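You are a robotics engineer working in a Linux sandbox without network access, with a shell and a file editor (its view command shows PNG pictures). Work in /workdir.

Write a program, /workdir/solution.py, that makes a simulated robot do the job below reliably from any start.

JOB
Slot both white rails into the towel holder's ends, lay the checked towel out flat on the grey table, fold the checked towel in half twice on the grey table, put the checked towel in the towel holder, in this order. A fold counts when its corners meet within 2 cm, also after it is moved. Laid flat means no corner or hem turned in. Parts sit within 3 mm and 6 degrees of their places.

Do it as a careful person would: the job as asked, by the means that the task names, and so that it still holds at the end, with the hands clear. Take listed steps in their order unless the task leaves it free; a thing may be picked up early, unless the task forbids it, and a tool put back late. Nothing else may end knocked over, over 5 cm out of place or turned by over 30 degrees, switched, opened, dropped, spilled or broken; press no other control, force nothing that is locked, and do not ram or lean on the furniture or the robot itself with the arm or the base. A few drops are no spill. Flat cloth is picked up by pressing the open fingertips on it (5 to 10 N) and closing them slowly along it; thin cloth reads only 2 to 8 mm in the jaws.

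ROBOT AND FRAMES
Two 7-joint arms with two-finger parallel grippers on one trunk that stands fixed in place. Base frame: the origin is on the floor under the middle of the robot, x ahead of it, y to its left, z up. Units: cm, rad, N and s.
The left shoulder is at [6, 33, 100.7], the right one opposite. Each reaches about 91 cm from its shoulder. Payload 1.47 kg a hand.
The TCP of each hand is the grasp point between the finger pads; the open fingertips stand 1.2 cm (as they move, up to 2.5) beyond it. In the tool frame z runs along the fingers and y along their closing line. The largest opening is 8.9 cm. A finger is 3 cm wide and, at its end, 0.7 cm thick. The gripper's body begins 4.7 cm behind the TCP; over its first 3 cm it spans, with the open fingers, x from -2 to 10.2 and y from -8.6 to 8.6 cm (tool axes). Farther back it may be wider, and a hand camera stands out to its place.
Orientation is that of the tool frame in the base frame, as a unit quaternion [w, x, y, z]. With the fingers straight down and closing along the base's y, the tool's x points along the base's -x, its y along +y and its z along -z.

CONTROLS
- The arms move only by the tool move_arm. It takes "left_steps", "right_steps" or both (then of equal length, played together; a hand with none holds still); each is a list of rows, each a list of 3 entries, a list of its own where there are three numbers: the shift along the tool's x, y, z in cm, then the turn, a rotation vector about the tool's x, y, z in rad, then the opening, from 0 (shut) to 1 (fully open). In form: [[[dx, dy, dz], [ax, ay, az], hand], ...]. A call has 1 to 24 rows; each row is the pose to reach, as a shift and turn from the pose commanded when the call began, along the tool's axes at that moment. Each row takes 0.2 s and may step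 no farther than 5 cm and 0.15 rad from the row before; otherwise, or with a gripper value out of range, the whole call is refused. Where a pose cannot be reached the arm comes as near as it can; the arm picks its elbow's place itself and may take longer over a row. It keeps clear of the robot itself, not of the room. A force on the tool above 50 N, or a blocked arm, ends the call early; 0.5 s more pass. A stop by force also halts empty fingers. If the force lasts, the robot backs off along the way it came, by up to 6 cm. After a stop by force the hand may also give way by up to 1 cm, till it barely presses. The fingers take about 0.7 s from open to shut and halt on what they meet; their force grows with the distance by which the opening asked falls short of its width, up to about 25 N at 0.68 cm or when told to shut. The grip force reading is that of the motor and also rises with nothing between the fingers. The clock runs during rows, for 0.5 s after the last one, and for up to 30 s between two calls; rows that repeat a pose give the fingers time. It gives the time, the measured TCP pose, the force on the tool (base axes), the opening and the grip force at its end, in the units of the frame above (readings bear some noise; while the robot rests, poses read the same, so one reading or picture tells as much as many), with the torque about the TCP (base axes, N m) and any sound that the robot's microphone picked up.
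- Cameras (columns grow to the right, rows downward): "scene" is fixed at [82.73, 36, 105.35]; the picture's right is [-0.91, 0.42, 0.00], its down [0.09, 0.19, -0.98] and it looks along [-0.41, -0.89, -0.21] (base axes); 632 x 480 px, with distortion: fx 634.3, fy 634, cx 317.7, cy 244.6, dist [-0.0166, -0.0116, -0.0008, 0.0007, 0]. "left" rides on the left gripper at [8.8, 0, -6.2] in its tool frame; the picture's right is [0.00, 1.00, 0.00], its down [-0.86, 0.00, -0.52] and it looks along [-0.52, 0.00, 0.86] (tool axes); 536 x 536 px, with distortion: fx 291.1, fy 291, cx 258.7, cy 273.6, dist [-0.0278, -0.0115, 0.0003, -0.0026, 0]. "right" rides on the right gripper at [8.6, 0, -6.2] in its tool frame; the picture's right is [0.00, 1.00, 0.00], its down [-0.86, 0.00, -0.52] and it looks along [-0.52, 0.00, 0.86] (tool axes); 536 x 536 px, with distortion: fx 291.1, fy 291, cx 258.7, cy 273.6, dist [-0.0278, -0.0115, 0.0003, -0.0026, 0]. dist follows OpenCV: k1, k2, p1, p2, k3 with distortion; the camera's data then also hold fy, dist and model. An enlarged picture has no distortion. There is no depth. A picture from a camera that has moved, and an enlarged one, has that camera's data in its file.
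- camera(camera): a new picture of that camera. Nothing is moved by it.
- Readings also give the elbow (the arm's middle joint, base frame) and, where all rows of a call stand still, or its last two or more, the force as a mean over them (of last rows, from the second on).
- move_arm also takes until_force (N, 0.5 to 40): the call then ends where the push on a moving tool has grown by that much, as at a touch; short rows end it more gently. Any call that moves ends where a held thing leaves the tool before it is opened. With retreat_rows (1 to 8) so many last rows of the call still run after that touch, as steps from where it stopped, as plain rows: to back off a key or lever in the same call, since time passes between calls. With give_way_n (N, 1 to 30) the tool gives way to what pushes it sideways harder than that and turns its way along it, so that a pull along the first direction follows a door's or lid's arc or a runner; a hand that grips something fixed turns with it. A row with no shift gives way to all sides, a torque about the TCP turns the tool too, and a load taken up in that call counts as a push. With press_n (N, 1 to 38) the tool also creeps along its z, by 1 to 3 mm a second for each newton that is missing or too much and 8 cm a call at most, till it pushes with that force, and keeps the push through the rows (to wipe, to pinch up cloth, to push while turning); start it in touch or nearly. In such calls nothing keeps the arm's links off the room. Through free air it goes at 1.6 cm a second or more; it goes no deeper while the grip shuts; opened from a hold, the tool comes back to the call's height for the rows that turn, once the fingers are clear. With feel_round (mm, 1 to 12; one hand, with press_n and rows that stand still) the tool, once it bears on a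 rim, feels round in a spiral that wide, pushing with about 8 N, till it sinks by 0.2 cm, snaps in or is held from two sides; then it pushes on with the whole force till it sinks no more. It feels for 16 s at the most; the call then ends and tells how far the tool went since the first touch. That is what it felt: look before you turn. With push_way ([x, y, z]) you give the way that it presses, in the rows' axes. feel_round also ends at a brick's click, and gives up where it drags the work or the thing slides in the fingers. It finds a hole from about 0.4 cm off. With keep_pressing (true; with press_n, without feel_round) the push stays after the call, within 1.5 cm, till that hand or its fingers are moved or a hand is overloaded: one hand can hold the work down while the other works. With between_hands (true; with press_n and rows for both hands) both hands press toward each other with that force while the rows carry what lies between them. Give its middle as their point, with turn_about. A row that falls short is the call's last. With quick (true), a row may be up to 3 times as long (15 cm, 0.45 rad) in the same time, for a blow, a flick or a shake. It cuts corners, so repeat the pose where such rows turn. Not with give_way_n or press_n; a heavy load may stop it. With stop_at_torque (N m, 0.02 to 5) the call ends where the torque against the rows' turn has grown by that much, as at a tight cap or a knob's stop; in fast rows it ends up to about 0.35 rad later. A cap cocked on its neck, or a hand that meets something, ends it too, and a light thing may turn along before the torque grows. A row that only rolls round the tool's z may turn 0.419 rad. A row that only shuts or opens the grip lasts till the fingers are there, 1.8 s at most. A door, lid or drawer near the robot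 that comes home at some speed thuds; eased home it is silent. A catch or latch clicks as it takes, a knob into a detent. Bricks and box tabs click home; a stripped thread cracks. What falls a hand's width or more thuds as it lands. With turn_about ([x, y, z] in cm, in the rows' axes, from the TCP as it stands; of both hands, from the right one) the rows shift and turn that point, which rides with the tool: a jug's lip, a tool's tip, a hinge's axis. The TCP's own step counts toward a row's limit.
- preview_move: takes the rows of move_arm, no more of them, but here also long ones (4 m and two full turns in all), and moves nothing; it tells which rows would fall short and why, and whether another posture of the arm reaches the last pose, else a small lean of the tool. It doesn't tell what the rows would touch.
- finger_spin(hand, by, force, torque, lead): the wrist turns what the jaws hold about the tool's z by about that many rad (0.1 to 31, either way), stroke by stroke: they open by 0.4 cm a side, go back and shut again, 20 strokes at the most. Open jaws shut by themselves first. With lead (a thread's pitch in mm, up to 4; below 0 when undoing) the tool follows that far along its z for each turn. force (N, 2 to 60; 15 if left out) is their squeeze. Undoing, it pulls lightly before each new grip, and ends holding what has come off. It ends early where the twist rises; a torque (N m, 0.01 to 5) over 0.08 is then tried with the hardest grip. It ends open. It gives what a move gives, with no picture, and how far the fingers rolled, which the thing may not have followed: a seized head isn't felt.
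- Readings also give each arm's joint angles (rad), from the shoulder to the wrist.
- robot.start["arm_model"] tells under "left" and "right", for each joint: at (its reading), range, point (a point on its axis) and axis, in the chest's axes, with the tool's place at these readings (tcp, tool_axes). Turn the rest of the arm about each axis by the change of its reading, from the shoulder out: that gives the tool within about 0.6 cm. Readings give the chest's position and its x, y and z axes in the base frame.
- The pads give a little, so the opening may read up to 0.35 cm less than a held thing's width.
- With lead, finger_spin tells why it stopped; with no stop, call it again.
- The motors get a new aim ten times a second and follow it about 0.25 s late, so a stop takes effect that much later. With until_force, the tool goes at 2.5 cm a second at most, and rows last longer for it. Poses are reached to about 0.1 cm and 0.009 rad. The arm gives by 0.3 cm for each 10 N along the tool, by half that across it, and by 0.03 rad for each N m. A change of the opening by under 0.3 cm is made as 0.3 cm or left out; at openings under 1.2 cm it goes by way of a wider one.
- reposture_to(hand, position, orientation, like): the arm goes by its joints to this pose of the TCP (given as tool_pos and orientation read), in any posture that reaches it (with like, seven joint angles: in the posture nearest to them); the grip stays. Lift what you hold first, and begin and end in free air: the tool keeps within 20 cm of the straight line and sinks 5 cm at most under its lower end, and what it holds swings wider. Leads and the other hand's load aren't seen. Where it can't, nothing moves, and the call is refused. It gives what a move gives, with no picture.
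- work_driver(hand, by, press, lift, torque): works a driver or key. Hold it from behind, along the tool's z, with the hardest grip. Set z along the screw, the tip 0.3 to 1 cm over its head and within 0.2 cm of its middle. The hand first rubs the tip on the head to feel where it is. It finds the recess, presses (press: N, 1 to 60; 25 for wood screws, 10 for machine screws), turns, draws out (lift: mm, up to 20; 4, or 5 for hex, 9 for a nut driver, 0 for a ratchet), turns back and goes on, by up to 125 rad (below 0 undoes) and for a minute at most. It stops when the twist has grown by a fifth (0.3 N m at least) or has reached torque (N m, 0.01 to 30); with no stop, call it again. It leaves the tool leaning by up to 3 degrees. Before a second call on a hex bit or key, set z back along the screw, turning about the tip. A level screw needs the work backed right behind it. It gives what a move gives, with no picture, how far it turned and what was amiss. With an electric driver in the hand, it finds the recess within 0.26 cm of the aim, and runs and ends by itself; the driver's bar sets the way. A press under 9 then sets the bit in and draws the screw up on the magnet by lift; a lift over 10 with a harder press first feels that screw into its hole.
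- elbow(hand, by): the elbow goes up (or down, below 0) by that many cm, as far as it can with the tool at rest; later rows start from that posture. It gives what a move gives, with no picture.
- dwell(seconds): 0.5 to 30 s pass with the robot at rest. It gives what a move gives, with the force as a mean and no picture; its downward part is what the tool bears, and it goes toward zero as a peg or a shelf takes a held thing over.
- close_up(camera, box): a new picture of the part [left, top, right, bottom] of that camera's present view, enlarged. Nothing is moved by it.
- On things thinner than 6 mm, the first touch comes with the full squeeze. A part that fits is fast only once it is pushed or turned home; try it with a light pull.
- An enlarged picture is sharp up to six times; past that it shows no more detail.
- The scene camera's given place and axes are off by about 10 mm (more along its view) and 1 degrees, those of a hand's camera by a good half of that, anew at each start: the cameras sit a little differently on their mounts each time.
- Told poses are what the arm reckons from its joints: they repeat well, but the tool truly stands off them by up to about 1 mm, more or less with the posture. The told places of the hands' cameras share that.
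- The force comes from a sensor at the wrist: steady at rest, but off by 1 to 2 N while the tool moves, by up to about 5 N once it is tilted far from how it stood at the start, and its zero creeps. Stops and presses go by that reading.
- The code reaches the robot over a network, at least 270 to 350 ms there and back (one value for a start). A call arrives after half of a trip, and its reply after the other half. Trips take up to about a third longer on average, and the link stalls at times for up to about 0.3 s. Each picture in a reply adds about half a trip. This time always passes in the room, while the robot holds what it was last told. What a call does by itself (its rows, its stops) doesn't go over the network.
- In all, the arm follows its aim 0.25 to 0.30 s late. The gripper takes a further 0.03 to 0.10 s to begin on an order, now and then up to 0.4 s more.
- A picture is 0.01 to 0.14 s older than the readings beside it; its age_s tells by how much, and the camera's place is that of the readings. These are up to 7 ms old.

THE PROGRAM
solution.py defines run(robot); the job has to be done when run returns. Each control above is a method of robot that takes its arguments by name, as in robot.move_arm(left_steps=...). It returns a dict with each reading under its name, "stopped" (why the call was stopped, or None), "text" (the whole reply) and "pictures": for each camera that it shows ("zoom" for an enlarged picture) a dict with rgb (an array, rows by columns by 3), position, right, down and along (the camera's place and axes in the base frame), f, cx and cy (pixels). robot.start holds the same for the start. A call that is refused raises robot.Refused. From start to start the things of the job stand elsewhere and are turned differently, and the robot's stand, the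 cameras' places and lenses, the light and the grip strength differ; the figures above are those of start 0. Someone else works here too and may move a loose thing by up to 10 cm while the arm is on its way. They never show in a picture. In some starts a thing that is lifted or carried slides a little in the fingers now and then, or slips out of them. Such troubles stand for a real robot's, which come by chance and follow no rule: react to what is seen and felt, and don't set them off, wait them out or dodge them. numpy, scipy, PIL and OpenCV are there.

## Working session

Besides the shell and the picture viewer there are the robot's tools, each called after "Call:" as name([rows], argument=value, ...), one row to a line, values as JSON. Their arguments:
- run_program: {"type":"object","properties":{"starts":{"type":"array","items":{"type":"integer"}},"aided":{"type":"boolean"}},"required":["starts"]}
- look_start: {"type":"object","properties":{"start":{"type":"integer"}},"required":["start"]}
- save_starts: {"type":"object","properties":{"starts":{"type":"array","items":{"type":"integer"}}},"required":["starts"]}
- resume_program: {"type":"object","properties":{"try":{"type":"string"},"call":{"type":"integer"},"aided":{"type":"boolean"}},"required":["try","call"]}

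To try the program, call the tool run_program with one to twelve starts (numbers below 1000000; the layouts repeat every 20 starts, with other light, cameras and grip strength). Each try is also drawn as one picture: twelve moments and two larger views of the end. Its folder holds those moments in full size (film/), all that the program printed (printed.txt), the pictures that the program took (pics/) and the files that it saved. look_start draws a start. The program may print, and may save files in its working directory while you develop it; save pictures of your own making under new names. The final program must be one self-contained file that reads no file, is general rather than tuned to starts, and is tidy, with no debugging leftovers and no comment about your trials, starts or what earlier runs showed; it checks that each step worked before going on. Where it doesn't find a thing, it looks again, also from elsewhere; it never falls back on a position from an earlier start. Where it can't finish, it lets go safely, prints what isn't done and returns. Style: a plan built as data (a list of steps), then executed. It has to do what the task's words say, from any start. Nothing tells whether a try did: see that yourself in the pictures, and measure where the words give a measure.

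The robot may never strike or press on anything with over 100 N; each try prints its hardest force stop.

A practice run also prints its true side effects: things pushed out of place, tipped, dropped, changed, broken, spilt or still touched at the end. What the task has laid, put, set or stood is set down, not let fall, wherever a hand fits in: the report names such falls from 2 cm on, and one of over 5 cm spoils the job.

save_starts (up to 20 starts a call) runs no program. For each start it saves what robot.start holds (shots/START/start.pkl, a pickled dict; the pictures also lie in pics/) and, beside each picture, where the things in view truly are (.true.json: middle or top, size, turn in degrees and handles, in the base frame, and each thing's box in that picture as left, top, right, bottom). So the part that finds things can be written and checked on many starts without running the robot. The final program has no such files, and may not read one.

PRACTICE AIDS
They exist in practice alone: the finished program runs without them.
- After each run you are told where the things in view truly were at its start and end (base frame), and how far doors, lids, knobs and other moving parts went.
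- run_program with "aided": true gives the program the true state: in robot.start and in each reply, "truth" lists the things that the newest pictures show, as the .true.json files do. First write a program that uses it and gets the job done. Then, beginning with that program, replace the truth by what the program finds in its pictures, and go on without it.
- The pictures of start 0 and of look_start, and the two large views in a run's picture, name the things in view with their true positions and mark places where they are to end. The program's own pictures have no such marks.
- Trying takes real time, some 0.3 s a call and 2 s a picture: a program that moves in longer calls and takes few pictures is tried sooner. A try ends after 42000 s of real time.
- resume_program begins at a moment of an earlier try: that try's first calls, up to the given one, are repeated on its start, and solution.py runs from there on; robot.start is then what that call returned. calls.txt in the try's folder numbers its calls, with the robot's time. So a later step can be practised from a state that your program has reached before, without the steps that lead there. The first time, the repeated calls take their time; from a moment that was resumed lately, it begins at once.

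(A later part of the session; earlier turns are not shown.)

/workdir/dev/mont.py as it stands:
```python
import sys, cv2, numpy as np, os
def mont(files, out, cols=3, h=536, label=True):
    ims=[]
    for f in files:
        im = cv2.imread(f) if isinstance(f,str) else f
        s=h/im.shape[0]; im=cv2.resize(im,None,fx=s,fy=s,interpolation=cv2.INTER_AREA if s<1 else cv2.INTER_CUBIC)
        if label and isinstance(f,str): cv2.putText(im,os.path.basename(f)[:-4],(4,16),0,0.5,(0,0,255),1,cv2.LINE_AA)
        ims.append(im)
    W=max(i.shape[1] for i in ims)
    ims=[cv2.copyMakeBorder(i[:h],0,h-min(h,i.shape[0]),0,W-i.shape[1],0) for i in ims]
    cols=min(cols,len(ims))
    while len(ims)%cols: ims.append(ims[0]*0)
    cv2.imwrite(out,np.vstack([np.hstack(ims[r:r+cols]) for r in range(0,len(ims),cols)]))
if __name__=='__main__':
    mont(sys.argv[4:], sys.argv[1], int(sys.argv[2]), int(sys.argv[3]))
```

```bash
cd /workdir; sed -n 100,511p src/60_towel.py
```

```text
    As long as they are known, hems is the way along which its hems lie, and top_corner a true corner that lies on top.
    """

    def __init__(self, arms, eye):
        super().__init__(arms)
        self.eye = eye
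        self.holder = self.table = self.lane = self.where = self.cloth = self.half = self.hems = self.top_corner = None
        self.strung_out = self.hem_near = False

    def survey(self, holder):
        """Finds the towel and the free part of the table, and chooses the lane in which it is to lie."""
        middle = np.array([52.0, holder.centre[1] + 40])
        views = [self.eye.look(middle + [0, aside], 55) for aside in (-10, 14)]
        self.holder, self.table = holder, Table(views, middle, holder)
        self.lane = next(self.table.spots(*LANE))
        self.where = self.lane.centre

    def follow(self, holder):
        """Surveys the table afresh if the holder has been moved."""
        if np.linalg.norm(holder.to_world(BOX_CORNERS * HOLDER_SIZE)[:, None] - self.holder.to_world(BOX_CORNERS * HOLDER_SIZE), axis=2).min(1).max() > 1.5:
            self.survey(holder)

    def observe(self, distance=46, z=CLOTH_Z):
        """The whole towel as seen from above; it is looked for all round where it was last."""
        self.arms.park(["left"])
        others = [self.lane.centre, self.holder.centre[:2], self.lane.at(-10, 25), self.lane.at(20), self.lane.at(-20)]
        for _ in range(8):
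            try:
                view = self.eye.look(self.where, distance)
                cloth = Cloth(view, self.where, self.table.edge, z)
                dump("cloth", (view, self.where))
            except Trouble:
                if not others:
                    raise
                self.where, distance = others.pop(0), 55
                continue
            self.where = cloth.centre
            if not len(cloth.cut_at):
                self.cloth = cloth
                log("cloth", cloth.centre, cloth.area, [round(c.flaw, 1) for c in cloth.corners()[:4]])
                return cloth
            self.where, distance = 0.8 * cloth.centre + 0.2 * cloth.cut_at.mean(0), min(distance + 5, 58)
        raise Trouble("the towel could not be brought into view")

    def glance(self, point, height):
        """The towel near a point, seen from the right while the left hand holds it."""
        self.arms.go({"right": fingertips_at("right", at_height(point + [0, -2], TABLE_Z + height), PI / 2, FULL_GAP)}, rest=1)
        view = self.eye.snap()
        dump("cloth", (view, point))
        truth()
        return Cloth(view, point, self.table.edge)

    def corner_grips(self, hand, corner, extra):
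        """The ways to pinch a corner, each a cost, a point, a yaw and the turn that then points the cloth at the other hand.

        The jaws close along an edge, as the weave runs.
        """
        lane, lead, other = self.lane, corner.inward, self.arms.here(HANDS[hand == "left"])
        if hand == "right":
            lead = max([lead, *corner.edges], key=lambda way: way @ (self.arms.fingertips("left")[:2] - corner.tip))
        for (along, across), half_turns in itertools.product((corner.edges, corner.edges[::-1]), (0, 1)):
            point = corner.tip + (CORNER_DEPTH[hand] + extra / 2) * along + (PINCH_INSET + extra) * across
            yaw = nearest_turn(angle_of(along) - PI / 2 + half_turns * PI, easy_yaw(hand, point), 2 * PI)
            aim = fingertips_at(hand, at_height(point, TABLE_Z), yaw, PINCH_GAP)
            tight = 1 - self.table.room(Spot(point, yaw).border(10.5, 4, 7.5, 7.5), "tall things").min()
            far = stretch(hand, aim.pos, orientation(yaw, aim.lean)) - WRIST_RANGE
            crowded = 12 - math.dist(point - LENS[0] * heading(yaw), other.pos[:2] - LENS[0] * heading(other.yaw))
            easy = easy_yaw(hand, lane.at(-8, SIDE[hand] * 14))
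            wanted = nearest_turn(yaw + lane.angle - SIDE[hand] * PI / 2 - angle_of(lead), easy if hand == "left" else yaw, 2 * PI)
            held = np.clip(wanted, easy - EASY_TWIST, easy + EASY_TWIST)
            yield (0.15 * (yaw - easy_yaw(hand, point))**2 + 12 * abs(aim.lean @ along) +
                   1.5 * aim.lean @ aim.lean + max(tight, 0) + max(far, 0) + max(crowded, 0) / 3 + max(2 - self.table.room(point), 0) +
                   abs(wanted - held) + 0.3 * abs(along @ lead)), point, yaw, held - lane.angle

    def pinch_corner(self, hand, find_corners, complaint):
        """Pinches the handiest corner that is found, and gives it. After a miss it looks again, tries another way and asks less of the grip."""
        tried = []
        for extra, least, most in ((0.0, ONE_FOLD, MANY_LAYERS), (0.0, ONE_LAYER, MANY_LAYERS), (1.2, ONE_LAYER, math.inf)):
            ways = [(2 * corner.flaw + cost + sum(4 * math.cos(yaw - old_yaw)**2 + 1 for old, old_yaw in tried if math.dist(old, point) < 7),
                     corner, point, yaw, turn)
                    for corner in find_corners() for cost, point, yaw, turn in self.corner_grips(hand, corner, extra)]
            if not ways:
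                raise Trouble(complaint)
            cost, corner, point, yaw, self.turns[hand] = min(ways, key=lambda way: way[0])
            log("grip", hand, cost, point, yaw, self.turns[hand])
            with contextlib.suppress(Missed, OutOfReach):
                self.pinch({hand: (point, yaw)}, PINCH_GAP, least, most)
                return corner
            self.raise_hands([hand])
            tried.append((point, yaw))
        raise Trouble("the towel's corner cannot be pinched")

    def tips(self, hand, point, height):
        return {hand: fingertips_at(hand, at_height(point, TABLE_Z + height), self.lane.angle + self.turns[hand], 0.0)}

    def abreast(self, ahead, half, height):
        return self.pair(self.lane.moved(ahead), half, height)

    def distances(self, spot, half):
        """How far the hands would be from their shoulders, on either side of a spot."""
        return [np.linalg.norm(spot.at(0, SIDE[hand] * half) - SHOULDER[hand][:2]) for hand in HANDS]

    def nearest(self, ahead, half, least):
        """The place along the lane, no nearer than ahead, that keeps both hands so far from their shoulders."""
        while min(self.distances(self.lane.moved(ahead), half)) < least:
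            ahead += 1
        return ahead

    def fetch(self, cloth):
        """Brings a towel that lies in or by the holder back to the lane, if possible by a corner."""
        arms, top = self.arms, self.top_corner
        points, depth = cloth.chart.points[cloth.mask], ndimage.distance_transform_edt(cloth.mask)[cloth.mask] * cloth.chart.cell
        to_rim = abs((abs(self.holder.to_local(at_height(points, TABLE_Z))[:, :2]) - [SLOT_OFFSET - 2, HOLDER_SIZE[1] / 2]).max(1))
        if top:
            merit = 3 * np.minimum(to_rim, 3.8) - np.linalg.norm(points - top.tip - [PINCH_INSET + 0.3, PINCH_DEPTH] @ top.edges, axis=1)
        else:
            merit = np.minimum(to_rim, 8) + np.minimum(depth, 4)
        point, self.hems, self.top_corner = points[np.argmax(merit)], None, None
        self.pinch({"right": (point, closing_yaw("right", point, heading(self.holder.angle)))}, PINCH_GAP if top else 6.0, ground=RIM_Z)
        self.turns["right"] = PI
        self.move({"right": arms.shifted("right", at_height((cloth.centre - point) / 2, 48))}, self.tips("right", self.lane.at(-5, -5), 55), step=3)
        self.put_down()

    def heap_corners(self):
        """The corners of the towel as it lies. If it has been strung out, the end that hung lowest is a true one."""
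        cloth = self.observe()
        if self.top_corner and cloth.gap_to(self.top_corner.tip) > 3:
            self.top_corner = None
        if (abs(self.holder.to_local(at_height(cloth.centre, TABLE_Z))[:2]) < HOLDER_SIZE[:2] / 2 + 6).all():
            self.fetch(cloth)
            cloth = self.observe()
        self.arms.park(["right"])
        if self.top_corner:
            return [self.top_corner]
        corners, tail = cloth.corners(), cloth.tip_toward(-heading(self.lane.angle))
        return corners + [replace(tail, flaw=min(tail.flaw, 0.4) if self.strung_out else 9.0)]

    def take_corner(self):
        """Takes a corner with the left hand, and notes whether its hem will hang on the robot's side of the diagonal."""
        edges = self.pinch_corner("left", self.heap_corners, "no corner of the towel is in sight").edges
        self.hem_near = self.hems is not None and abs(edges[0] @ self.hems) > abs(edges[1] @ self.hems)
        log("hem near", self.hem_near, self.hems)
        self.strung_out, self.hems, self.top_corner = False, None, None

    def swing_by_corner(self, hand):
        middle = self.lane.at(-6)
        stroke = 24 * SIDE[hand] * left_of(outward(hand, middle))
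        self.move({hand: self.arms.shifted(hand, np.array([0, 0, 12]))}, self.tips(hand, middle - stroke / 2, CORNER_DROP + 5), step=3, rest=1)
        self.swing(stroke)

    def take_diagonal(self):
        """Hangs the towel from the left hand, brushes its lowest corner along the table and takes that with the right."""
        line = Spot(self.lane.at(-9, -3), self.lane.angle + 1.1).moved(26)
        self.swing_by_corner("left")
        self.move(self.tips("left", line.at(-39), CORNER_DROP + 4), step=2.5, rest=3)
        self.move(self.tips("left", line.at(-37), CORNER_DROP), self.tips("left", line.at(-21), CORNER_DROP - 6),
                  self.tips("left", line.centre, 28), step=2.5)

        def tail():
            corner = self.glance(line.at(-28), 22).tip_toward(-heading(line.angle))
            log("tail", corner.tip, corner.flaw, np.linalg.norm(corner.tip - line.centre))
            return [corner] if math.dist(corner.tip, line.centre) > 22 else []

        self.pinch_corner("right", tail, "the towel does not hang from a corner")

    def tauten(self, spot):
        """Draws the hands apart till the cloth between them pulls; gives half of a span that is just short of that."""
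        self.move({"right": self.arms.shifted("right", np.array([0, 0, 8]))}, self.pair(spot, 11.3, 32), step=3)
        self.move(self.pair(spot, 26, 32), step=0.5, until_force=4)
        span = np.linalg.norm(self.arms.fingertips("left") - self.arms.fingertips("right"))
        log("taut", span, self.arms.force("left"), self.arms.force("right"))
        return span / 2 - 0.5

    def lay_flaps(self, spot, way):
        """Lays the two corners that hang between the hands on the table, and frees the right hand.

        They point ahead (way 1) or back (-1), so that the one that ends the left hand's hem lies on top.
        """
        line = spot.moved(0, self.half - 24.5)
        self.move(self.pair(line.moved(8), self.half, 37), step=2.5, rest=1)
        truth('scene')
        self.swing(-9 * heading(line.angle), 4)
        self.move(self.pair(line.moved(16 * way), self.half, 33), step=2, rest=2)
        truth('scene')
        self.move(*[self.pair(line.moved(ahead * way), self.half, height) for ahead, height in ((-5, 22), (-16, 11))], step=2.5)
        with contextlib.suppress(OutOfReach):
            self.move({**self.tips("left", spot.at(-15 * way, 24), 12 - way), **self.tips("right", spot.at(-17 * way, -11), 2)}, step=2.5)
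        self.release(["right"])

    def take_hem(self):
        """Stretches the diagonal, and then trades the right hand's corner for the one next to the left hand's.

        If only the other corner lies open, the left hand lets go, so that the work can start afresh from that one.
        """
        spot, way = self.lane.moved(self.nearest(-21, 11, CLOSEST_LOW) + 17), -1 if self.hem_near else 1

        def next_corner():
            corners = self.glance(spot.at(2 * way, 3), 30).corners()
            log("flaps", [(np.round(spot.locate(c.tip), 1), c.flaw) for c in corners[:5]])
            found = [corner for corner in corners if corner.flaw < 4 and math.dist(spot.locate(corner.tip) * np.array([0.7, 1]), (way, 9)) < 8.5]
            if not found and corners and corners[0].flaw < 1:
                self.move({"left": self.arms.shifted("left", [0, 0, TABLE_Z + 2 - self.arms.fingertips("left")[2]])}, step=2)
                self.release(["left"])
                self.hems = heading(spot.angle + 0.6 * way)
            return found

        self.half = self.tauten(spot.moved(-2))
        if self.half > TOWEL_WIDTH / 2:
            self.lay_flaps(spot, way)
            self.pinch_corner("right", next_corner, "no corner lies next to the held one")
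            self.half = self.tauten(spot.moved(-2))
        if excess(self.half, TOWEL_WIDTH / 2 - 7, TOWEL_WIDTH / 2):
            raise Trouble("the corners in hand do not end one hem")

    def hang(self):
        """Lifts the towel clear by both hands and swings it out."""
        self.move(self.abreast(self.nearest(-24, self.half, CLOSEST_LOW) + 14, self.half, HEM_DROP + 2), step=3, rest=1)
        self.swing(-14 * heading(self.lane.angle))

    def lay_back(self):
        """Lays the towel down toward the robot, so that its free hem lies open; the rest piles up at the lane's near end."""
        half, lane = self.half, self.lane
        self.hang()
        start = self.farthest(half, 73)
        run = min(start - 20 - self.nearest(-26, half, CLOSEST_LOW), 36)
        path = [(start - 20, 38), (start - 20 - run, 38 - run), (start - 20 - run + min(36 - run, 6), 2)]
        self.move(self.abreast(start, half, HEM_DROP), step=2.5, rest=3)
        truth('scene')
        self.move(*[self.abreast(ahead, half, height) for ahead, height in path], step=2.5)
        self.release(HANDS)
        self.where, self.hems = lane.at(start - 17 - run / 2), left_of(heading(lane.angle))

    def drag(self, spot, half, distance):
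        """Presses the closed fingertips on the cloth beside a spot, and draws it so far ahead."""
        def over(ahead, height, wider=0):
            return self.pair(spot.moved(ahead), half + wider, height)

        self.turns = dict(CAMERAS_INWARD)
        self.arms.go(over(-5, 20, 3), over(0, 7), rest=1)
        self.descend(over(0, 0.4))
        self.arms.go(*[over(ahead, 0.1) for ahead in [0, 0, *np.linspace(0, distance, min(8 + round(abs(distance)), 22))]], press_n=PRESS)
        log("dragged", [(hand, self.arms.fingertips(hand), self.arms.force(hand), self.arms.here(hand).lean) for hand in HANDS])
        self.raise_hands(HANDS)
        self.where = self.where + distance * heading(spot.angle)

    def farthest(self, half, reach):
        """The last place along the lane that keeps both hands within this reach of their shoulders."""
        return max(ahead for ahead in range(-20, 27) if max(self.distances(self.lane.moved(ahead), half)) < reach)

    def lay_away(self, aside):
        """Lays the towel down away from the robot, and undoes the pinches by opening the jaws while they press.

        aside is how far the middle between the hands lies to the left of the towel's.
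        """
        def at(ahead, height, lean=0.0):
            return self.pair(self.lane.moved(ahead, aside), self.half, height, lean)

        start = self.nearest(-33, self.half, CLOSEST_HIGH)
        end = min(self.farthest(self.half, UPRIGHT_REACH - 2), max(start + 47, 15))
        self.move(at(start, 45), step=2, rest=3)
        self.move(at(start + 2, 42), at(start + 14, 36.5), at(end - 1, 3.2, 0.6), step=2.5)
        self.move(at(end - 1.6, 0.6, 0.6), at(end, 0.5, 0.45), at(end, 0.4), step=0.8)
        truth('scene')
        self.unpinch(HANDS, PINCH_GAP + 0.5)
        self.where = self.lane.at(end - 19)

    def inset(self, cloth, hem, hand):
        """How far from the towel's side a hand pinches the hem: farther in if that corner is turned in or lies by something."""
        corner = hem.moved(0, SIDE[hand] * TOWEL_WIDTH / 2)
        for inset in PINCH_INSET + np.array([0, 2.7, 4.7])[int(cloth.gap_to(corner.centre) > 1.2):]:
            if self.table.room(corner.moved(-PINCH_DEPTH, -SIDE[hand] * inset).border(4, 4, 1.5, 1.5), "low things").min() > 0.9:
                break
        return inset

    def take_far_hem(self):
        """Lifts the towel by its far hem; gives how far the middle between the hands lies to the left of the hem's.

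        A hem beyond the upright hands' reach is drawn nearer first.
        """
        for _ in range(4):
            hem = self.cloth.hem_toward(heading(self.lane.angle))
            if hem is None:
                raise Trouble("the towel's far hem does not lie open")
            insets = {hand: self.inset(self.cloth, hem, hand) for hand in HANDS}
            aside = (insets["right"] - insets["left"]) / 2
            spot, half = hem.moved(-PINCH_DEPTH, aside), (TOWEL_WIDTH - sum(insets.values())) / 2
            self.half, self.turns = half - 0.2, dict(CAMERAS_INWARD)
            beyond = max(self.distances(spot, half)) - UPRIGHT_REACH
            log("relay", hem.centre, hem.angle, insets, beyond)
            if beyond > 0:
                self.drag(hem.moved(-15), DRAG_HALF - 1.5, -1.1 * beyond - 3)
            else:
                self.arms.go(self.pair(spot.moved(-5), half + 2, 20, gap=PINCH_GAP))
                with contextlib.suppress(Missed):
                    self.pinch({hand: (spot.at(0, SIDE[hand] * half), spot.angle + self.turns[hand]) for hand in HANDS}, PINCH_GAP)
                    self.move(self.pair(spot.moved(-5), self.half, 12), step=3)
                    return aside
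            self.observe()
        raise Trouble("the towel's far hem cannot be pinched")

    def relay(self):
        """Takes the towel by its far hem and lays it out."""
        aside = self.take_far_hem()
        self.hang()
        self.lay_away(aside)

    def turn_over(self):
        """Lays the towel down on its other face, so that what was tucked under comes to lie on top."""
        log("turn over")
        self.take_far_hem()
        self.lay_back()

    def far_hem(self):
        """The middle of the laid towel's far hem, facing outward, and how far a part of that hem lags behind."""
        cloth = self.cloth
        right, left = sorted(sorted(cloth.quadrangle()[0], key=lambda corner: self.lane.locate(corner)[0])[2:],
                             key=lambda corner: self.lane.locate(corner)[1])
        hem = Spot((left + right) / 2, angle_of(left - right) - PI / 2)
        right, *between, left = (cloth.outline[np.argsort(np.linalg.norm(cloth.outline - hem.at(0, aside), axis=1))[:20]].mean(0)
                                 for aside in np.linspace(-DRAG_HALF, DRAG_HALF, 9))
        hem = Spot((left + right) / 2, angle_of(left - right) - PI / 2)
        if math.cos(hem.angle - self.lane.angle) < 0.9:
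            raise Missed("the towel lies askew")
        log("far hem", hem.centre, hem.angle, np.linalg.norm(left - right), [hem.locate(point)[0] for point in between])
        return hem, -min(hem.locate(point)[0] for point in between)

    def smooth(self):
        """Draws the towel straight, and to the middle of the lane, by the very edge of its far hem."""
        hem = self.far_hem()[0]
        slack = TOWEL_LENGTH - side_lengths(self.cloth.quadrangle()[0])[::2].min()
        short = TOWEL_LENGTH / 2 - self.lane.locate(hem.centre)[0]
        log("smooth", slack, short)
        self.drag(hem.moved(-0.8), DRAG_HALF, np.clip(max(short, slack + 2), 3, 16))

    def uncurl(self):
        """If a part of the far hem stands up, draws the towel back, so that it falls over outward."""
        hem, lag = self.far_hem()
        if lag > 0.55:
            self.drag(hem.moved(-15), DRAG_HALF - 1.5, -4.5)
        else:
            self.smooth()

    def flick(self, spot, run):
        """Passes a fingertip outward closely over a corner, which lays over a tip that stands or lies on top, and presses that down."""
        def cost(hand, yaw):
            room = self.table.room(Spot(spot.centre, yaw).border(10.5, 4, 7.5, 7.5), "tall things").min()
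            return (excess(math.dist(spot.centre, SHOULDER[hand][:2]), 30, UPRIGHT_REACH - 5) + max(1 - room, 0) +
                    abs(nearest_turn(yaw - easy_yaw(hand, spot.centre), 0, 2 * PI)))

        hand, yaw = min(itertools.product(HANDS, (spot.angle + PI / 2, spot.angle - PI / 2)), key=lambda way: cost(*way))

        def over(ahead, height):
            return {hand: fingertips_at(hand, at_height(spot.at(ahead), TABLE_Z + height), yaw, 0.0)}

        self.arms.park([HANDS[hand == "left"]])
        with contextlib.suppress(OutOfReach):
            self.arms.go(over(-run, 15), over(-run, 5))
            self.descend(over(-run, 0.7))
            log("flick", hand, spot.centre, run, self.arms.fingertips(hand), self.arms.here(hand).lean)
            self.arms.go(over(-0.6, 0.7), step=0.6, until_force=5)
            self.descend(over(-0.4, 0.05))
        self.raise_hands([hand])

    def turn_out_corners(self):
        """Strokes flat those corners of the laid towel that look blunt."""
        corners = self.cloth.quadrangle()[0]
        for corner, before, after in zip(corners, np.roll(corners, 1, 0), np.roll(corners, -1, 0)):
            gap = self.cloth.gap_to(corner)
            if BLUNT - 0.1 < gap < 5:
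                self.flick(Spot(corner, angle_of(unit(corner - before) + unit(corner - after))), 2.5 + 2 * gap)

    def is_flat(self):
        corners, stray = self.observe().quadrangle()
        truth()
        log("flat?", side_lengths(corners), stray, [self.cloth.gap_to(corner) for corner in corners], corners.ravel())
        return stray < BLUNT and (abs(side_lengths(corners) - [TOWEL_LENGTH + 0.15, TOWEL_WIDTH] * 2) < [0.65, 0.9] * 2).all()

    def lay_flat(self):
        """Lays the towel down and smooths it, again and again, till it is seen to be flat."""
        remedies = ([self.relay, self.uncurl, self.smooth, self.turn_out_corners, self.turn_over] * 3)[:-1]
        while not self.is_flat():
            if not remedies:
                raise Trouble("the towel does not come to lie flat")
            with contextlib.suppress(Missed):
                remedies.pop(0)()

    def string_out(self, hand):
        """Lays the towel that hangs from this hand along the lane, so that its lowest end lies open."""
        start = self.nearest(-27, 0, CLOSEST_LOW)
        end = max(ahead for ahead in range(-20, 21) if np.linalg.norm(self.lane.at(ahead) - SHOULDER[hand][:2]) < 82)
        self.swing_by_corner(hand)
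        self.move(self.tips(hand, self.lane.at(start), CORNER_DROP + 4), step=2.5, rest=3)
        self.move(*[self.tips(hand, self.lane.at(ahead), height)
                    for ahead, height in ((start + 2, CORNER_DROP), (start + 18, CORNER_DROP - 7), (end, 2.5))], step=2.5)
        self.strung_out = True

    def put_down(self):
        """Frees the hands. If one still holds the towel, it first strings it out in the lane."""
        arms = self.arms
        keepers = [hand for hand in HANDS if hand in arms.holding and arms.width(hand) > 0.07][:1]
        arms.holding = set(keepers)
        others = [hand for hand in HANDS if hand not in keepers]
        self.release(others)
        arms.park(others)
        self.where, self.top_corner, self.turns = self.lane.centre, None, dict.fromkeys(HANDS, PI)
        for hand in keepers:
            with contextlib.suppress(Slipped, OutOfReach):
                self.string_out(hand)
            self.release([hand])
        arms.park(keepers)
```

```bash
cd /workdir; python3 - <<'E'
import cv2,glob,os,shutil
shutil.rmtree('tmp/z',ignore_errors=True); os.makedirs('tmp/z')
for s,ks in ((324,(263,267)),(325,(427,430,438,441,449,452,529,532)),(327,(370,373)),(330,(434,437)),(332,(262,266)),(334,(239,243))):
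    for k in ks: cv2.imwrite(f'tmp/z/{s}_{k}.png',cv2.imread(f'runs/102_start{s}/pics/{k}_zoom.png')[::-1,::-1])
E
python3 dev/mont.py tmp/m.png 6 260 tmp/z/*.png; for s in 326 327 328 331 333; do echo == $s; grep -B9 -m1 -E "TROUBLE.*(left the jaws|row 11 .left|refused)|TROUBLE.*row 11 .right hand.*XX" runs/102_start$s/log.txt | grep -v -E "^(hem\?|cloth|flat|   TRUTH)" | sed 's/array//g' | cut -c1-190; done; echo == 328; grep -B5 -m1 TROUBLE runs/102_start328/log.txt | sed 's/array//g' | cut -c1-190
```

```text
== 326
relay [ 58.62 -10.51] -0.2 {'left': 1.7, 'right': 1.7} -11.83
pinch [['left', ([57.65,  4.75, 74.17]), 0.35, 6.8, ([ 0.01, -0.  ])], ['right', ([ 51.9 , -24.27,  74.12]), 0.23, 6.8, ([0.  , 0.01])]]
  moved 311.4 [['left', ([52.53,  5.78, 85.55]), 0.2], ['right', ([ 46.58, -23.16,  85.6 ]), 0.23]]
  moved 315.1 [['left', ([ 43.27,   9.16, 123.  ]), 0.2], ['right', ([ 38.96, -19.89, 122.98]), 0.23]]
  moved 325.2 [['left', ([ 20.34,  12.46, 119.08]), 0.2], ['right', ([ 16.31, -16.76, 119.03]), 0.23]]
  moved 332.6 [['left', ([66.88,  5.97, 77.61]), 0.16], ['right', ([ 62.84, -23.3 ,  77.54]), 0.23]]
  moved 335.8 [['left', ([67.94,  5.58, 74.36]), 0.0], ['right', ([ 63.83, -23.35,  74.37]), 0.23]]
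TROUBLE Slipped('the towel has left the jaws')
== 327
relay [59.63 -9.03] -0.05 {'left': 1.7, 'right': 1.7} -13.49
pinch [['left', ([56.47,  5.88, 74.19]), 0.68, 7.1, ([ 0.01, -0.  ])], ['right', ([ 54.95, -23.75,  74.14]), 0.2, 7.1, ([ 0.01, -0.  ])]]
  moved 353.7 [['left', ([51.16,  6.13, 85.65]), 0.2], ['right', ([ 49.75, -23.28,  85.59]), 0.2]]
  moved 357.4 [['left', ([ 52.11,   8.13, 123.04]), 0.2], ['right', ([ 50.11, -20.99, 123.1 ]), 0.2]]
  moved 368.1 [['left', ([ 29.09,   9.85, 118.98]), 0.2], ['right', ([ 27.02, -19.42, 119.03]), 0.16]]
  moved 375.9 [['left', ([68.  ,  7.2 , 77.55]), 0.2], ['right', ([ 66.01, -22.22,  77.5 ]), 0.12]]
  moved 379.0 [['left', ([68.99,  7.02, 74.6 ]), 0.2], ['right', ([ 66.88, -22.29,  74.51]), 0.0]]
TROUBLE Slipped('the towel has left the jaws')
== 328
== 331
relay [ 57.11 -20.5 ] 0.01 {'left': 1.7, 'right': 1.7} -9.79
pinch [['left', ([53.05, -5.9 , 74.14]), 0.2, 6.2, ([ 0.01, -0.01])], ['right', ([ 53.28, -35.36,  74.12]), 0.24, 8.0, ([-0.  ,  0.01])]]
  moved 611.9 [['left', ([47.51, -5.71, 85.35]), 0.2], ['right', ([ 47.98, -35.36,  85.65]), 0.24]]
  moved 615.7 [['left', ([ 47.09,  -5.66, 123.45]), 0.16], ['right', ([ 49.17, -34.89, 123.21]), 0.24]]
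  moved 626.4 [['left', ([ 24.1 ,  -7.33, 119.01]), 0.16], ['right', ([ 26.13, -36.48, 119.01]), 0.24]]
  moved 634.4 [['left', ([61.95, -4.6 , 77.61]), 0.12], ['right', ([ 63.92, -34.06,  77.59]), 0.24]]
TROUBLE Slipped('stopped in row 11 (left hand): the held thing left the tool; the commanded pose is now the measured one')
== 333
far hem [ 61.6  -23.39] -0.05 28.16 [-0.09, 0.16, -0.07, -0.44, 0.01, -0.3, -0.25]
far hem [ 61.6  -23.39] -0.05 28.16 [-0.09, 0.16, -0.07, -0.44, 0.01, -0.3, -0.25]
smooth 8.27 15.01
dragged [['left', ([ 76.33, -10.04,  74.43]), ([-0.4,  0.2,  1.9]), ([ 0.67, -0.03])], ['right', ([ 74.87, -38.  ,  74.7 ]), ([0.1, 0.5, 0. ]), ([ 0.66, -0.03])]]
far hem [ 75.7  -23.87] -0.08 28.43 [-0.25, -0.27, -0.59, -0.56, -0.07, -0.09, -0.09]
smooth 8.17 0.92
TROUBLE Trouble('move_arm was refused: row 18 steps farther than a row can; nothing moved')
== 328
pinch [['left', ([59.44, 18.82, 74.13]), 0.25, 6.5, ([ 0.01, -0.01])], ['right', ([54.94, -7.75, 74.11]), 0.17, 5.6, ([0.01, 0.01])]]
  moved 324.5 [['left', ([54.01, 19.55, 85.59]), 0.25], ['right', ([49.77, -6.82, 85.57]), 0.17]]
  moved 328.1 [['left', ([ 56.02,  21.87, 123.08]), 0.25], ['right', ([ 50.58,  -4.25, 123.15]), 0.17]]
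  moved 339.9 [['left', ([ 33.36,  25.22, 118.97]), 0.25], ['right', ([ 27.74,  -0.95, 118.99]), 0.17]]
  moved 346.9 [['left', ([71.32, 17.06, 77.59]), 0.25], ['right', ([65.85, -8.95, 77.59]), 0.17]]
TROUBLE Slipped('stopped in row 11 (right hand): the held thing left the tool; the commanded pose is now the measured one')
```

View /workdir/tmp/m.png

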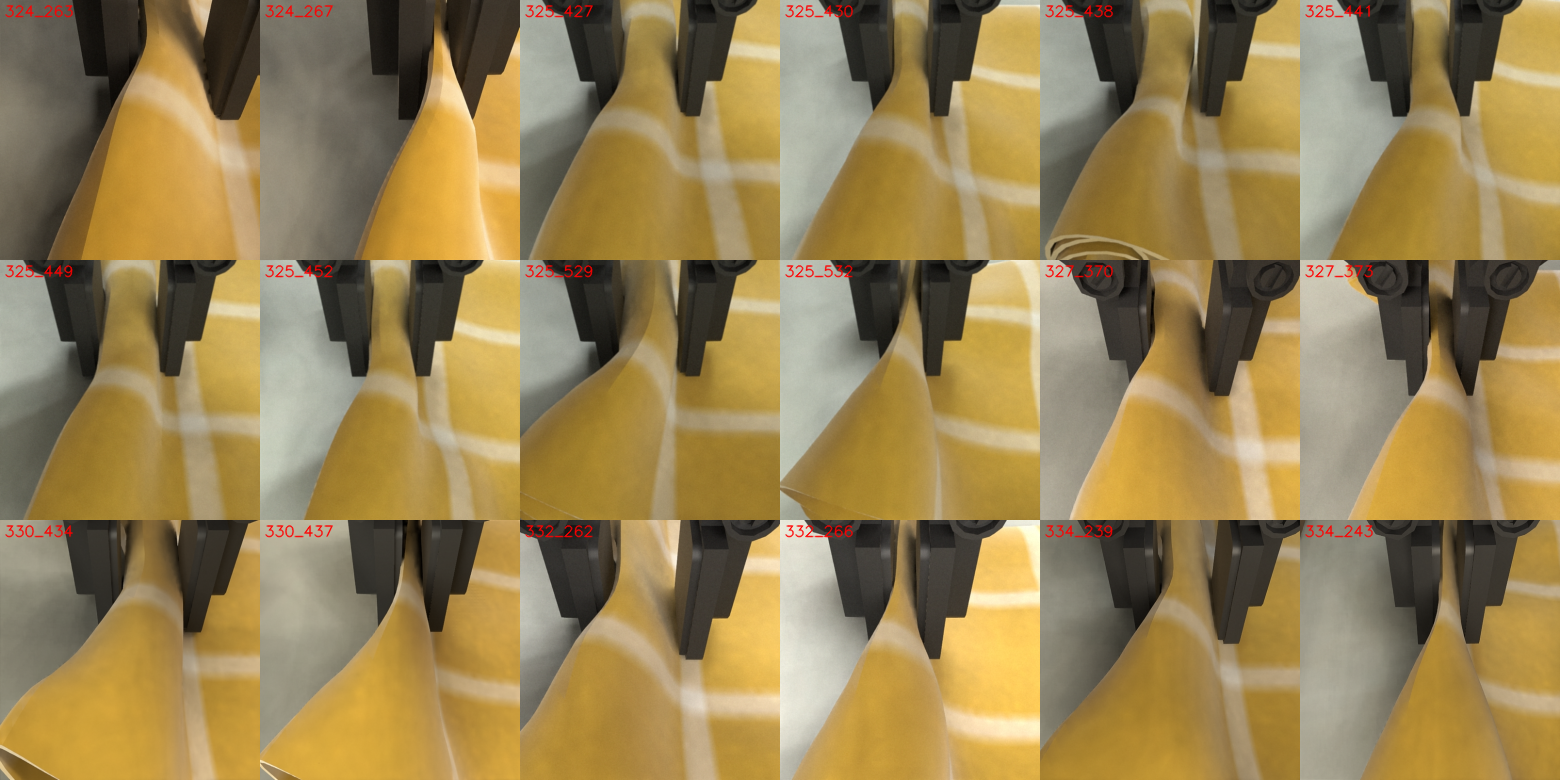

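```bash
cd /workdir; python3 dev/hist.py 091 | grep -o "P2 [0-9]* [^F]*" | cut -c1-60 | tr '\n' ';'; echo; python3 dev/hist.py 094 | grep -o "P2 [0-9]* [^F]*" | cut -c1-60 | tr '\n' ';'; echo; sed -n '/def pinch_ridge/,/def fold_path/p' tmp/src_ctx25/70_folds.py; grep -A22 "STEP take it by a hem" runs/102_start326/log.txt | tail -24 | sed 's/array//g' | cut -c1-230; tail -12 runs/102_start326/log.txt | sed 's/array//g' | cut -c1-260
```

```text
P2 473 (0.35) ^0.35 (0.45) ^0.45 ;P2 419 (0.36) ^0.36 (0.56) ^0.56 ;P2 463 (0.28) ^0.28 (0.44) ^0.44 (1.12) ^1.12 (1.24) ^1.24 (;P2 412 (0.36) ^0.36 (0.48) ^0.48 ;P2 756 (0.4) ^0.4 (0.47) ^0.47 ;P2 444 (0.38) ^0.38 (0.61) ^0.61 ;P2 1101 (0.41) ^0.41 (0.61) ^0.61 ;P2 671 (0.37) ^0.37 (0.41) ^0.41 ;P2 464 (0.36) ^0.36 (0.41) ^0.41 ;P2 518 (0.4) ^0.4 (0.56) ^0.56 ;
P2 507 (0.38) ^0.38 (0.49) ^0.49 ;P2 1553 (0.38) ^0.38 (0.63) ^0.63 ;P2 491 (0.35) ^0.35 (0.24) ^0.24 (0.38) ^0.38 ;P2 656 (0.38) ^0.38 (0.38) ^0.38 ;P2 546 (0.41) ^0.41 (0.56) ^0.56 ;P2 483 (0.36) ^0.36 (0.6) ^0.6 ;P2 516 (0.36) ^0.36 (0.57) ^0.57 ;P2 513 (0.38) ^0.38 (0.38) ^0.35 ;P2 515 (0.41) ^0.41 (0.48) ^0.41 ;P2 489 (0.36) ^0.36 (0.28) ^0.28 (0.44) ^0.44 ;P2 1568 (0.39) ^0.39 (0.64) ^0.64 ;P2 544 (0.36) ^0.36 (0.29) ^0.29 (0.47) ^0.47 ;P2 587 (0.4) ^0.4 (0.52) ^0.52 ;
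    def pinch_ridge(self, hand, place):
        """Pinches a ridge in both layers, and lifts it a little to feel that the lower one comes along.

        The fingers press only till the ridge stands, since they would pin the lower layer down.
        """
        places = {hand: place}
        for gap in RIDGE_GAPS:
            self.touch_down(places, gap)
            self.work_jaws(places, [gap, *np.linspace(gap, RIDGE_STANDS, 5)], press_n=PRESS)
            log(shot(hand, 'p1'))
            self.work_jaws(places, [RIDGE_STANDS] * 3 + [2.2, 0.0], rise=0.8)
            log("pinch", [(hand, self.arms.fingertips(hand), self.arms.width(hand), self.arms.force(hand)[2])])
            self.arms.go(self.over(places, TABLE_Z + 2.2, 0.0), step=1, rest=1)
            log("lifted", self.arms.width(hand))
            log(shot(hand, 'lifted'))
            if not excess(self.arms.width(hand), *TWO_LAYERS):
                self.arms.holding.add(hand)
                return
            self.flatten_ridge(places)
        raise Missed("the jaws do not catch the lower layer")

    def flatten_ridge(self, places):
        self.arms.go(self.over(places, TABLE_Z + 0.4, 0.0), step=1.4)
        self.unpinch(places, CREASE_GAP, HOVER_Z)

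    def pinch_double(self):
        """Raises a ridge from the edge where the layers are joined, and then pinches it at the hems."""
        places = self.find_crease(SECOND_FOLD)
        self.pinch_ridge("right", places["right"])
        span = 2 * self.half - 3
        lifted = self.crease.at(0, span - math.sqrt(span**2 - RIDGE_LIFT**2) - self.half)
        self.move(self.over({"right": (lifted, places["right"][1])}, TABLE_Z + 0.3 + RIDGE_LIFT, 0.0), step=1.4)
        try:
            self.pinch_ridge("left", places["left"])
        except Missed:
            self.flatten_ridge({"right": places["right"]})
            raise
        truth('scene')

    def fold_path(self, fold, landing, lean):
--
STEP take it by a hem 566.0
  moved 569.3 [['left', ([ 46.67,   5.27, 106.03]), 0.31], ['right', ([ 43.62, -17.15, 105.73]), 0.23]]
  moved 577.0 [['left', ([ 48.74,  19.81, 105.99]), 0.31], ['right', ([ 41.45, -31.58, 105.99]), 0.23]]
taut 51.9 [ 0.3 -0.2 -0.7] [ 0.6  1.1 -0.3]
  moved 579.1 [['left', ([ 58.68,  18.88, 110.9 ]), 0.31], ['right', ([ 51.59, -31.53, 110.98]), 0.23]]
   TRUTH [[-4.9, -12.2, 13.8], [-2.6, -27.2, 34.6], [3.2, 11.8, 13.1], [4.2, 27.6, 35.5]] [55.08 -6.75] 0.2 112.6 pairs [46.3 45.  25.7 27.4 25.4 55.3]
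  moved 589.1 [['left', ([ 34.86,  22.18, 106.92]), 0.31], ['right', ([ 27.8 , -28.05, 107.02]), 0.23]]
   TRUTH [[-3.6, -12.5, 9.8], [-3.1, -27.0, 30.7], [2.7, 12.0, 9.0], [3.9, 27.4, 31.4]] [31.88 -3.45] 0.19 108.6 pairs [46.  45.1 25.5 27.2 25.3 55. ]
  moved 593.8 [['left', ([66.73, 17.82, 85.15]), 0.31], ['right', ([ 59.62, -32.65,  85.17]), 0.23]]
  moved 596.0 [['left', ([65.17, 15.51, 86.95]), 0.31], ['right', ([ 62.24, -19.45,  75.94]), 0.23]]
   TRUTH [[-10.9, -13.6, 0.9], [6.2, -19.4, 3.4], [-4.2, 11.4, 1.0], [8.9, 21.7, 11.5]] [57.1  -4.27] 0.45 88.6 pairs [41.8 32.6 18.2 19.7 25.9 42. ]
flaps [[([ 4., 14.]), 0.45], [([  0.5, -12.1]), 0.46]]
grip right 2.67 [57.17  7.57] 2.08 3.14
SHORT 607.0 4 7 0.48 ['right hand out of reach, approached as far as the arm can: row 6 (row 6: the arm would meet the other arm; short by 4.4 cm and 0.087 rad)'] [[0.45, 0.57, 0.26, 1.52, -0.16, 1.02, 1.9]]
SHORT 608.0 0 2 5.11 ['right hand out of reach, approached as far as the arm can: row 1 (row 1: the arm would meet the other arm; short by 4.6 cm and 0.105 rad)'] [[0.45, 0.57, 0.26, 1.52, -0.16, 1.02, 1.9]]
SHORT 609.1 0 1 2.5 ['right hand out of reach, approached as far as the arm can: row 1 (row 1: the arm would meet the other arm; short by 2.5 cm and 0.0 rad)'] [[0.45, 0.57, 0.26, 1.52, -0.16, 1.02, 1.9]]
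TROUBLE OutOfReach('right hand out of reach, approached as far as the arm can: row 1 (row 1: the arm would meet the other arm; short by 2.5 cm and 0.0 rad)')
SHORT 611.1 0 1 2.5 ['right hand out of reach, approached as far as the arm can: row 1 (row 1: the arm would meet the other arm; short by 2.5 cm and 0.0 rad)'] [[0.45, 0.57, 0.26, 1.52, -0.16, 1.02, 1.9]]
STEP take the towel by a corner 611.1
SHORT 612.5 1 19 2.02 ['left hand out of reach, approached as far as the arm can: row 2 (row 2: the arm would meet the other arm; short by 1.2 cm and 0.0 rad)'] [[-2.21, -0.75, 2.13, 1.32, 0.61, 1.41, -2.3]]
REPOSTURE left 612.5 [65.12 15.93 96.25] [-2.21, -0.75, 2.13, 1.32, 0.61, 1.41, -2.3]
TROUBLE Trouble('reposture_to was refused: it found no way there; nothing moved')
SHORT 616.2 0 20 0.4 ['right hand out of reach, approached as far as the arm can: row 2 (row 2: the arm would meet the other arm; short by 2.6 cm and 0.0 rad)'] [[0.47, 0.55, 0.26, 1.37, -0.14, 1.22, 1.88]]
SHORT 608.0 0 2 5.11 ['right hand out of reach, approached as far as the arm can: row 1 (row 1: the arm would meet the other arm; short by 4.6 cm and 0.105 rad)'] [[0.45, 0.57, 0.26, 1.52, -0.16, 1.02, 1.9]]
SHORT 609.1 0 1 2.5 ['right hand out of reach, approached as far as the arm can: row 1 (row 1: the arm would meet the other arm; short by 2.5 cm and 0.0 rad)'] [[0.45, 0.57, 0.26, 1.52, -0.16, 1.02, 1.9]]
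TROUBLE OutOfReach('right hand out of reach, approached as far as the arm can: row 1 (row 1: the arm would meet the other arm; short by 2.5 cm and 0.0 rad)')
SHORT 611.1 0 1 2.5 ['right hand out of reach, approached as far as the arm can: row 1 (row 1: the arm would meet the other arm; short by 2.5 cm and 0.0 rad)'] [[0.45, 0.57, 0.26, 1.52, -0.16, 1.02, 1.9]]
STEP take the towel by a corner 611.1
SHORT 612.5 1 19 2.02 ['left hand out of reach, approached as far as the arm can: row 2 (row 2: the arm would meet the other arm; short by 1.2 cm and 0.0 rad)'] [[-2.21, -0.75, 2.13, 1.32, 0.61, 1.41, -2.3]]
REPOSTURE left 612.5 [65.12 15.93 96.25] [-2.21, -0.75, 2.13, 1.32, 0.61, 1.41, -2.3]
TROUBLE Trouble('reposture_to was refused: it found no way there; nothing moved')
SHORT 616.2 0 20 0.4 ['right hand out of reach, approached as far as the arm can: row 2 (row 2: the arm would meet the other arm; short by 2.6 cm and 0.0 rad)'] [[0.47, 0.55, 0.26, 1.37, -0.14, 1.22, 1.88]]
REPOSTURE right 621.8 [ 21.29 -65.52 110.29] [0.08, -0.7, -0.8, 2.01, -0.5, 1.65, -0.63]
   -> 623.3 [ 21.07 -65.95 107.98] [-0.27, -0.53, -0.66, 2.09, -0.32, 1.49, -0.83]
  moved 628.5 [['left', ([ 36.69, -14.35, 131.78]), 0.0]]
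```

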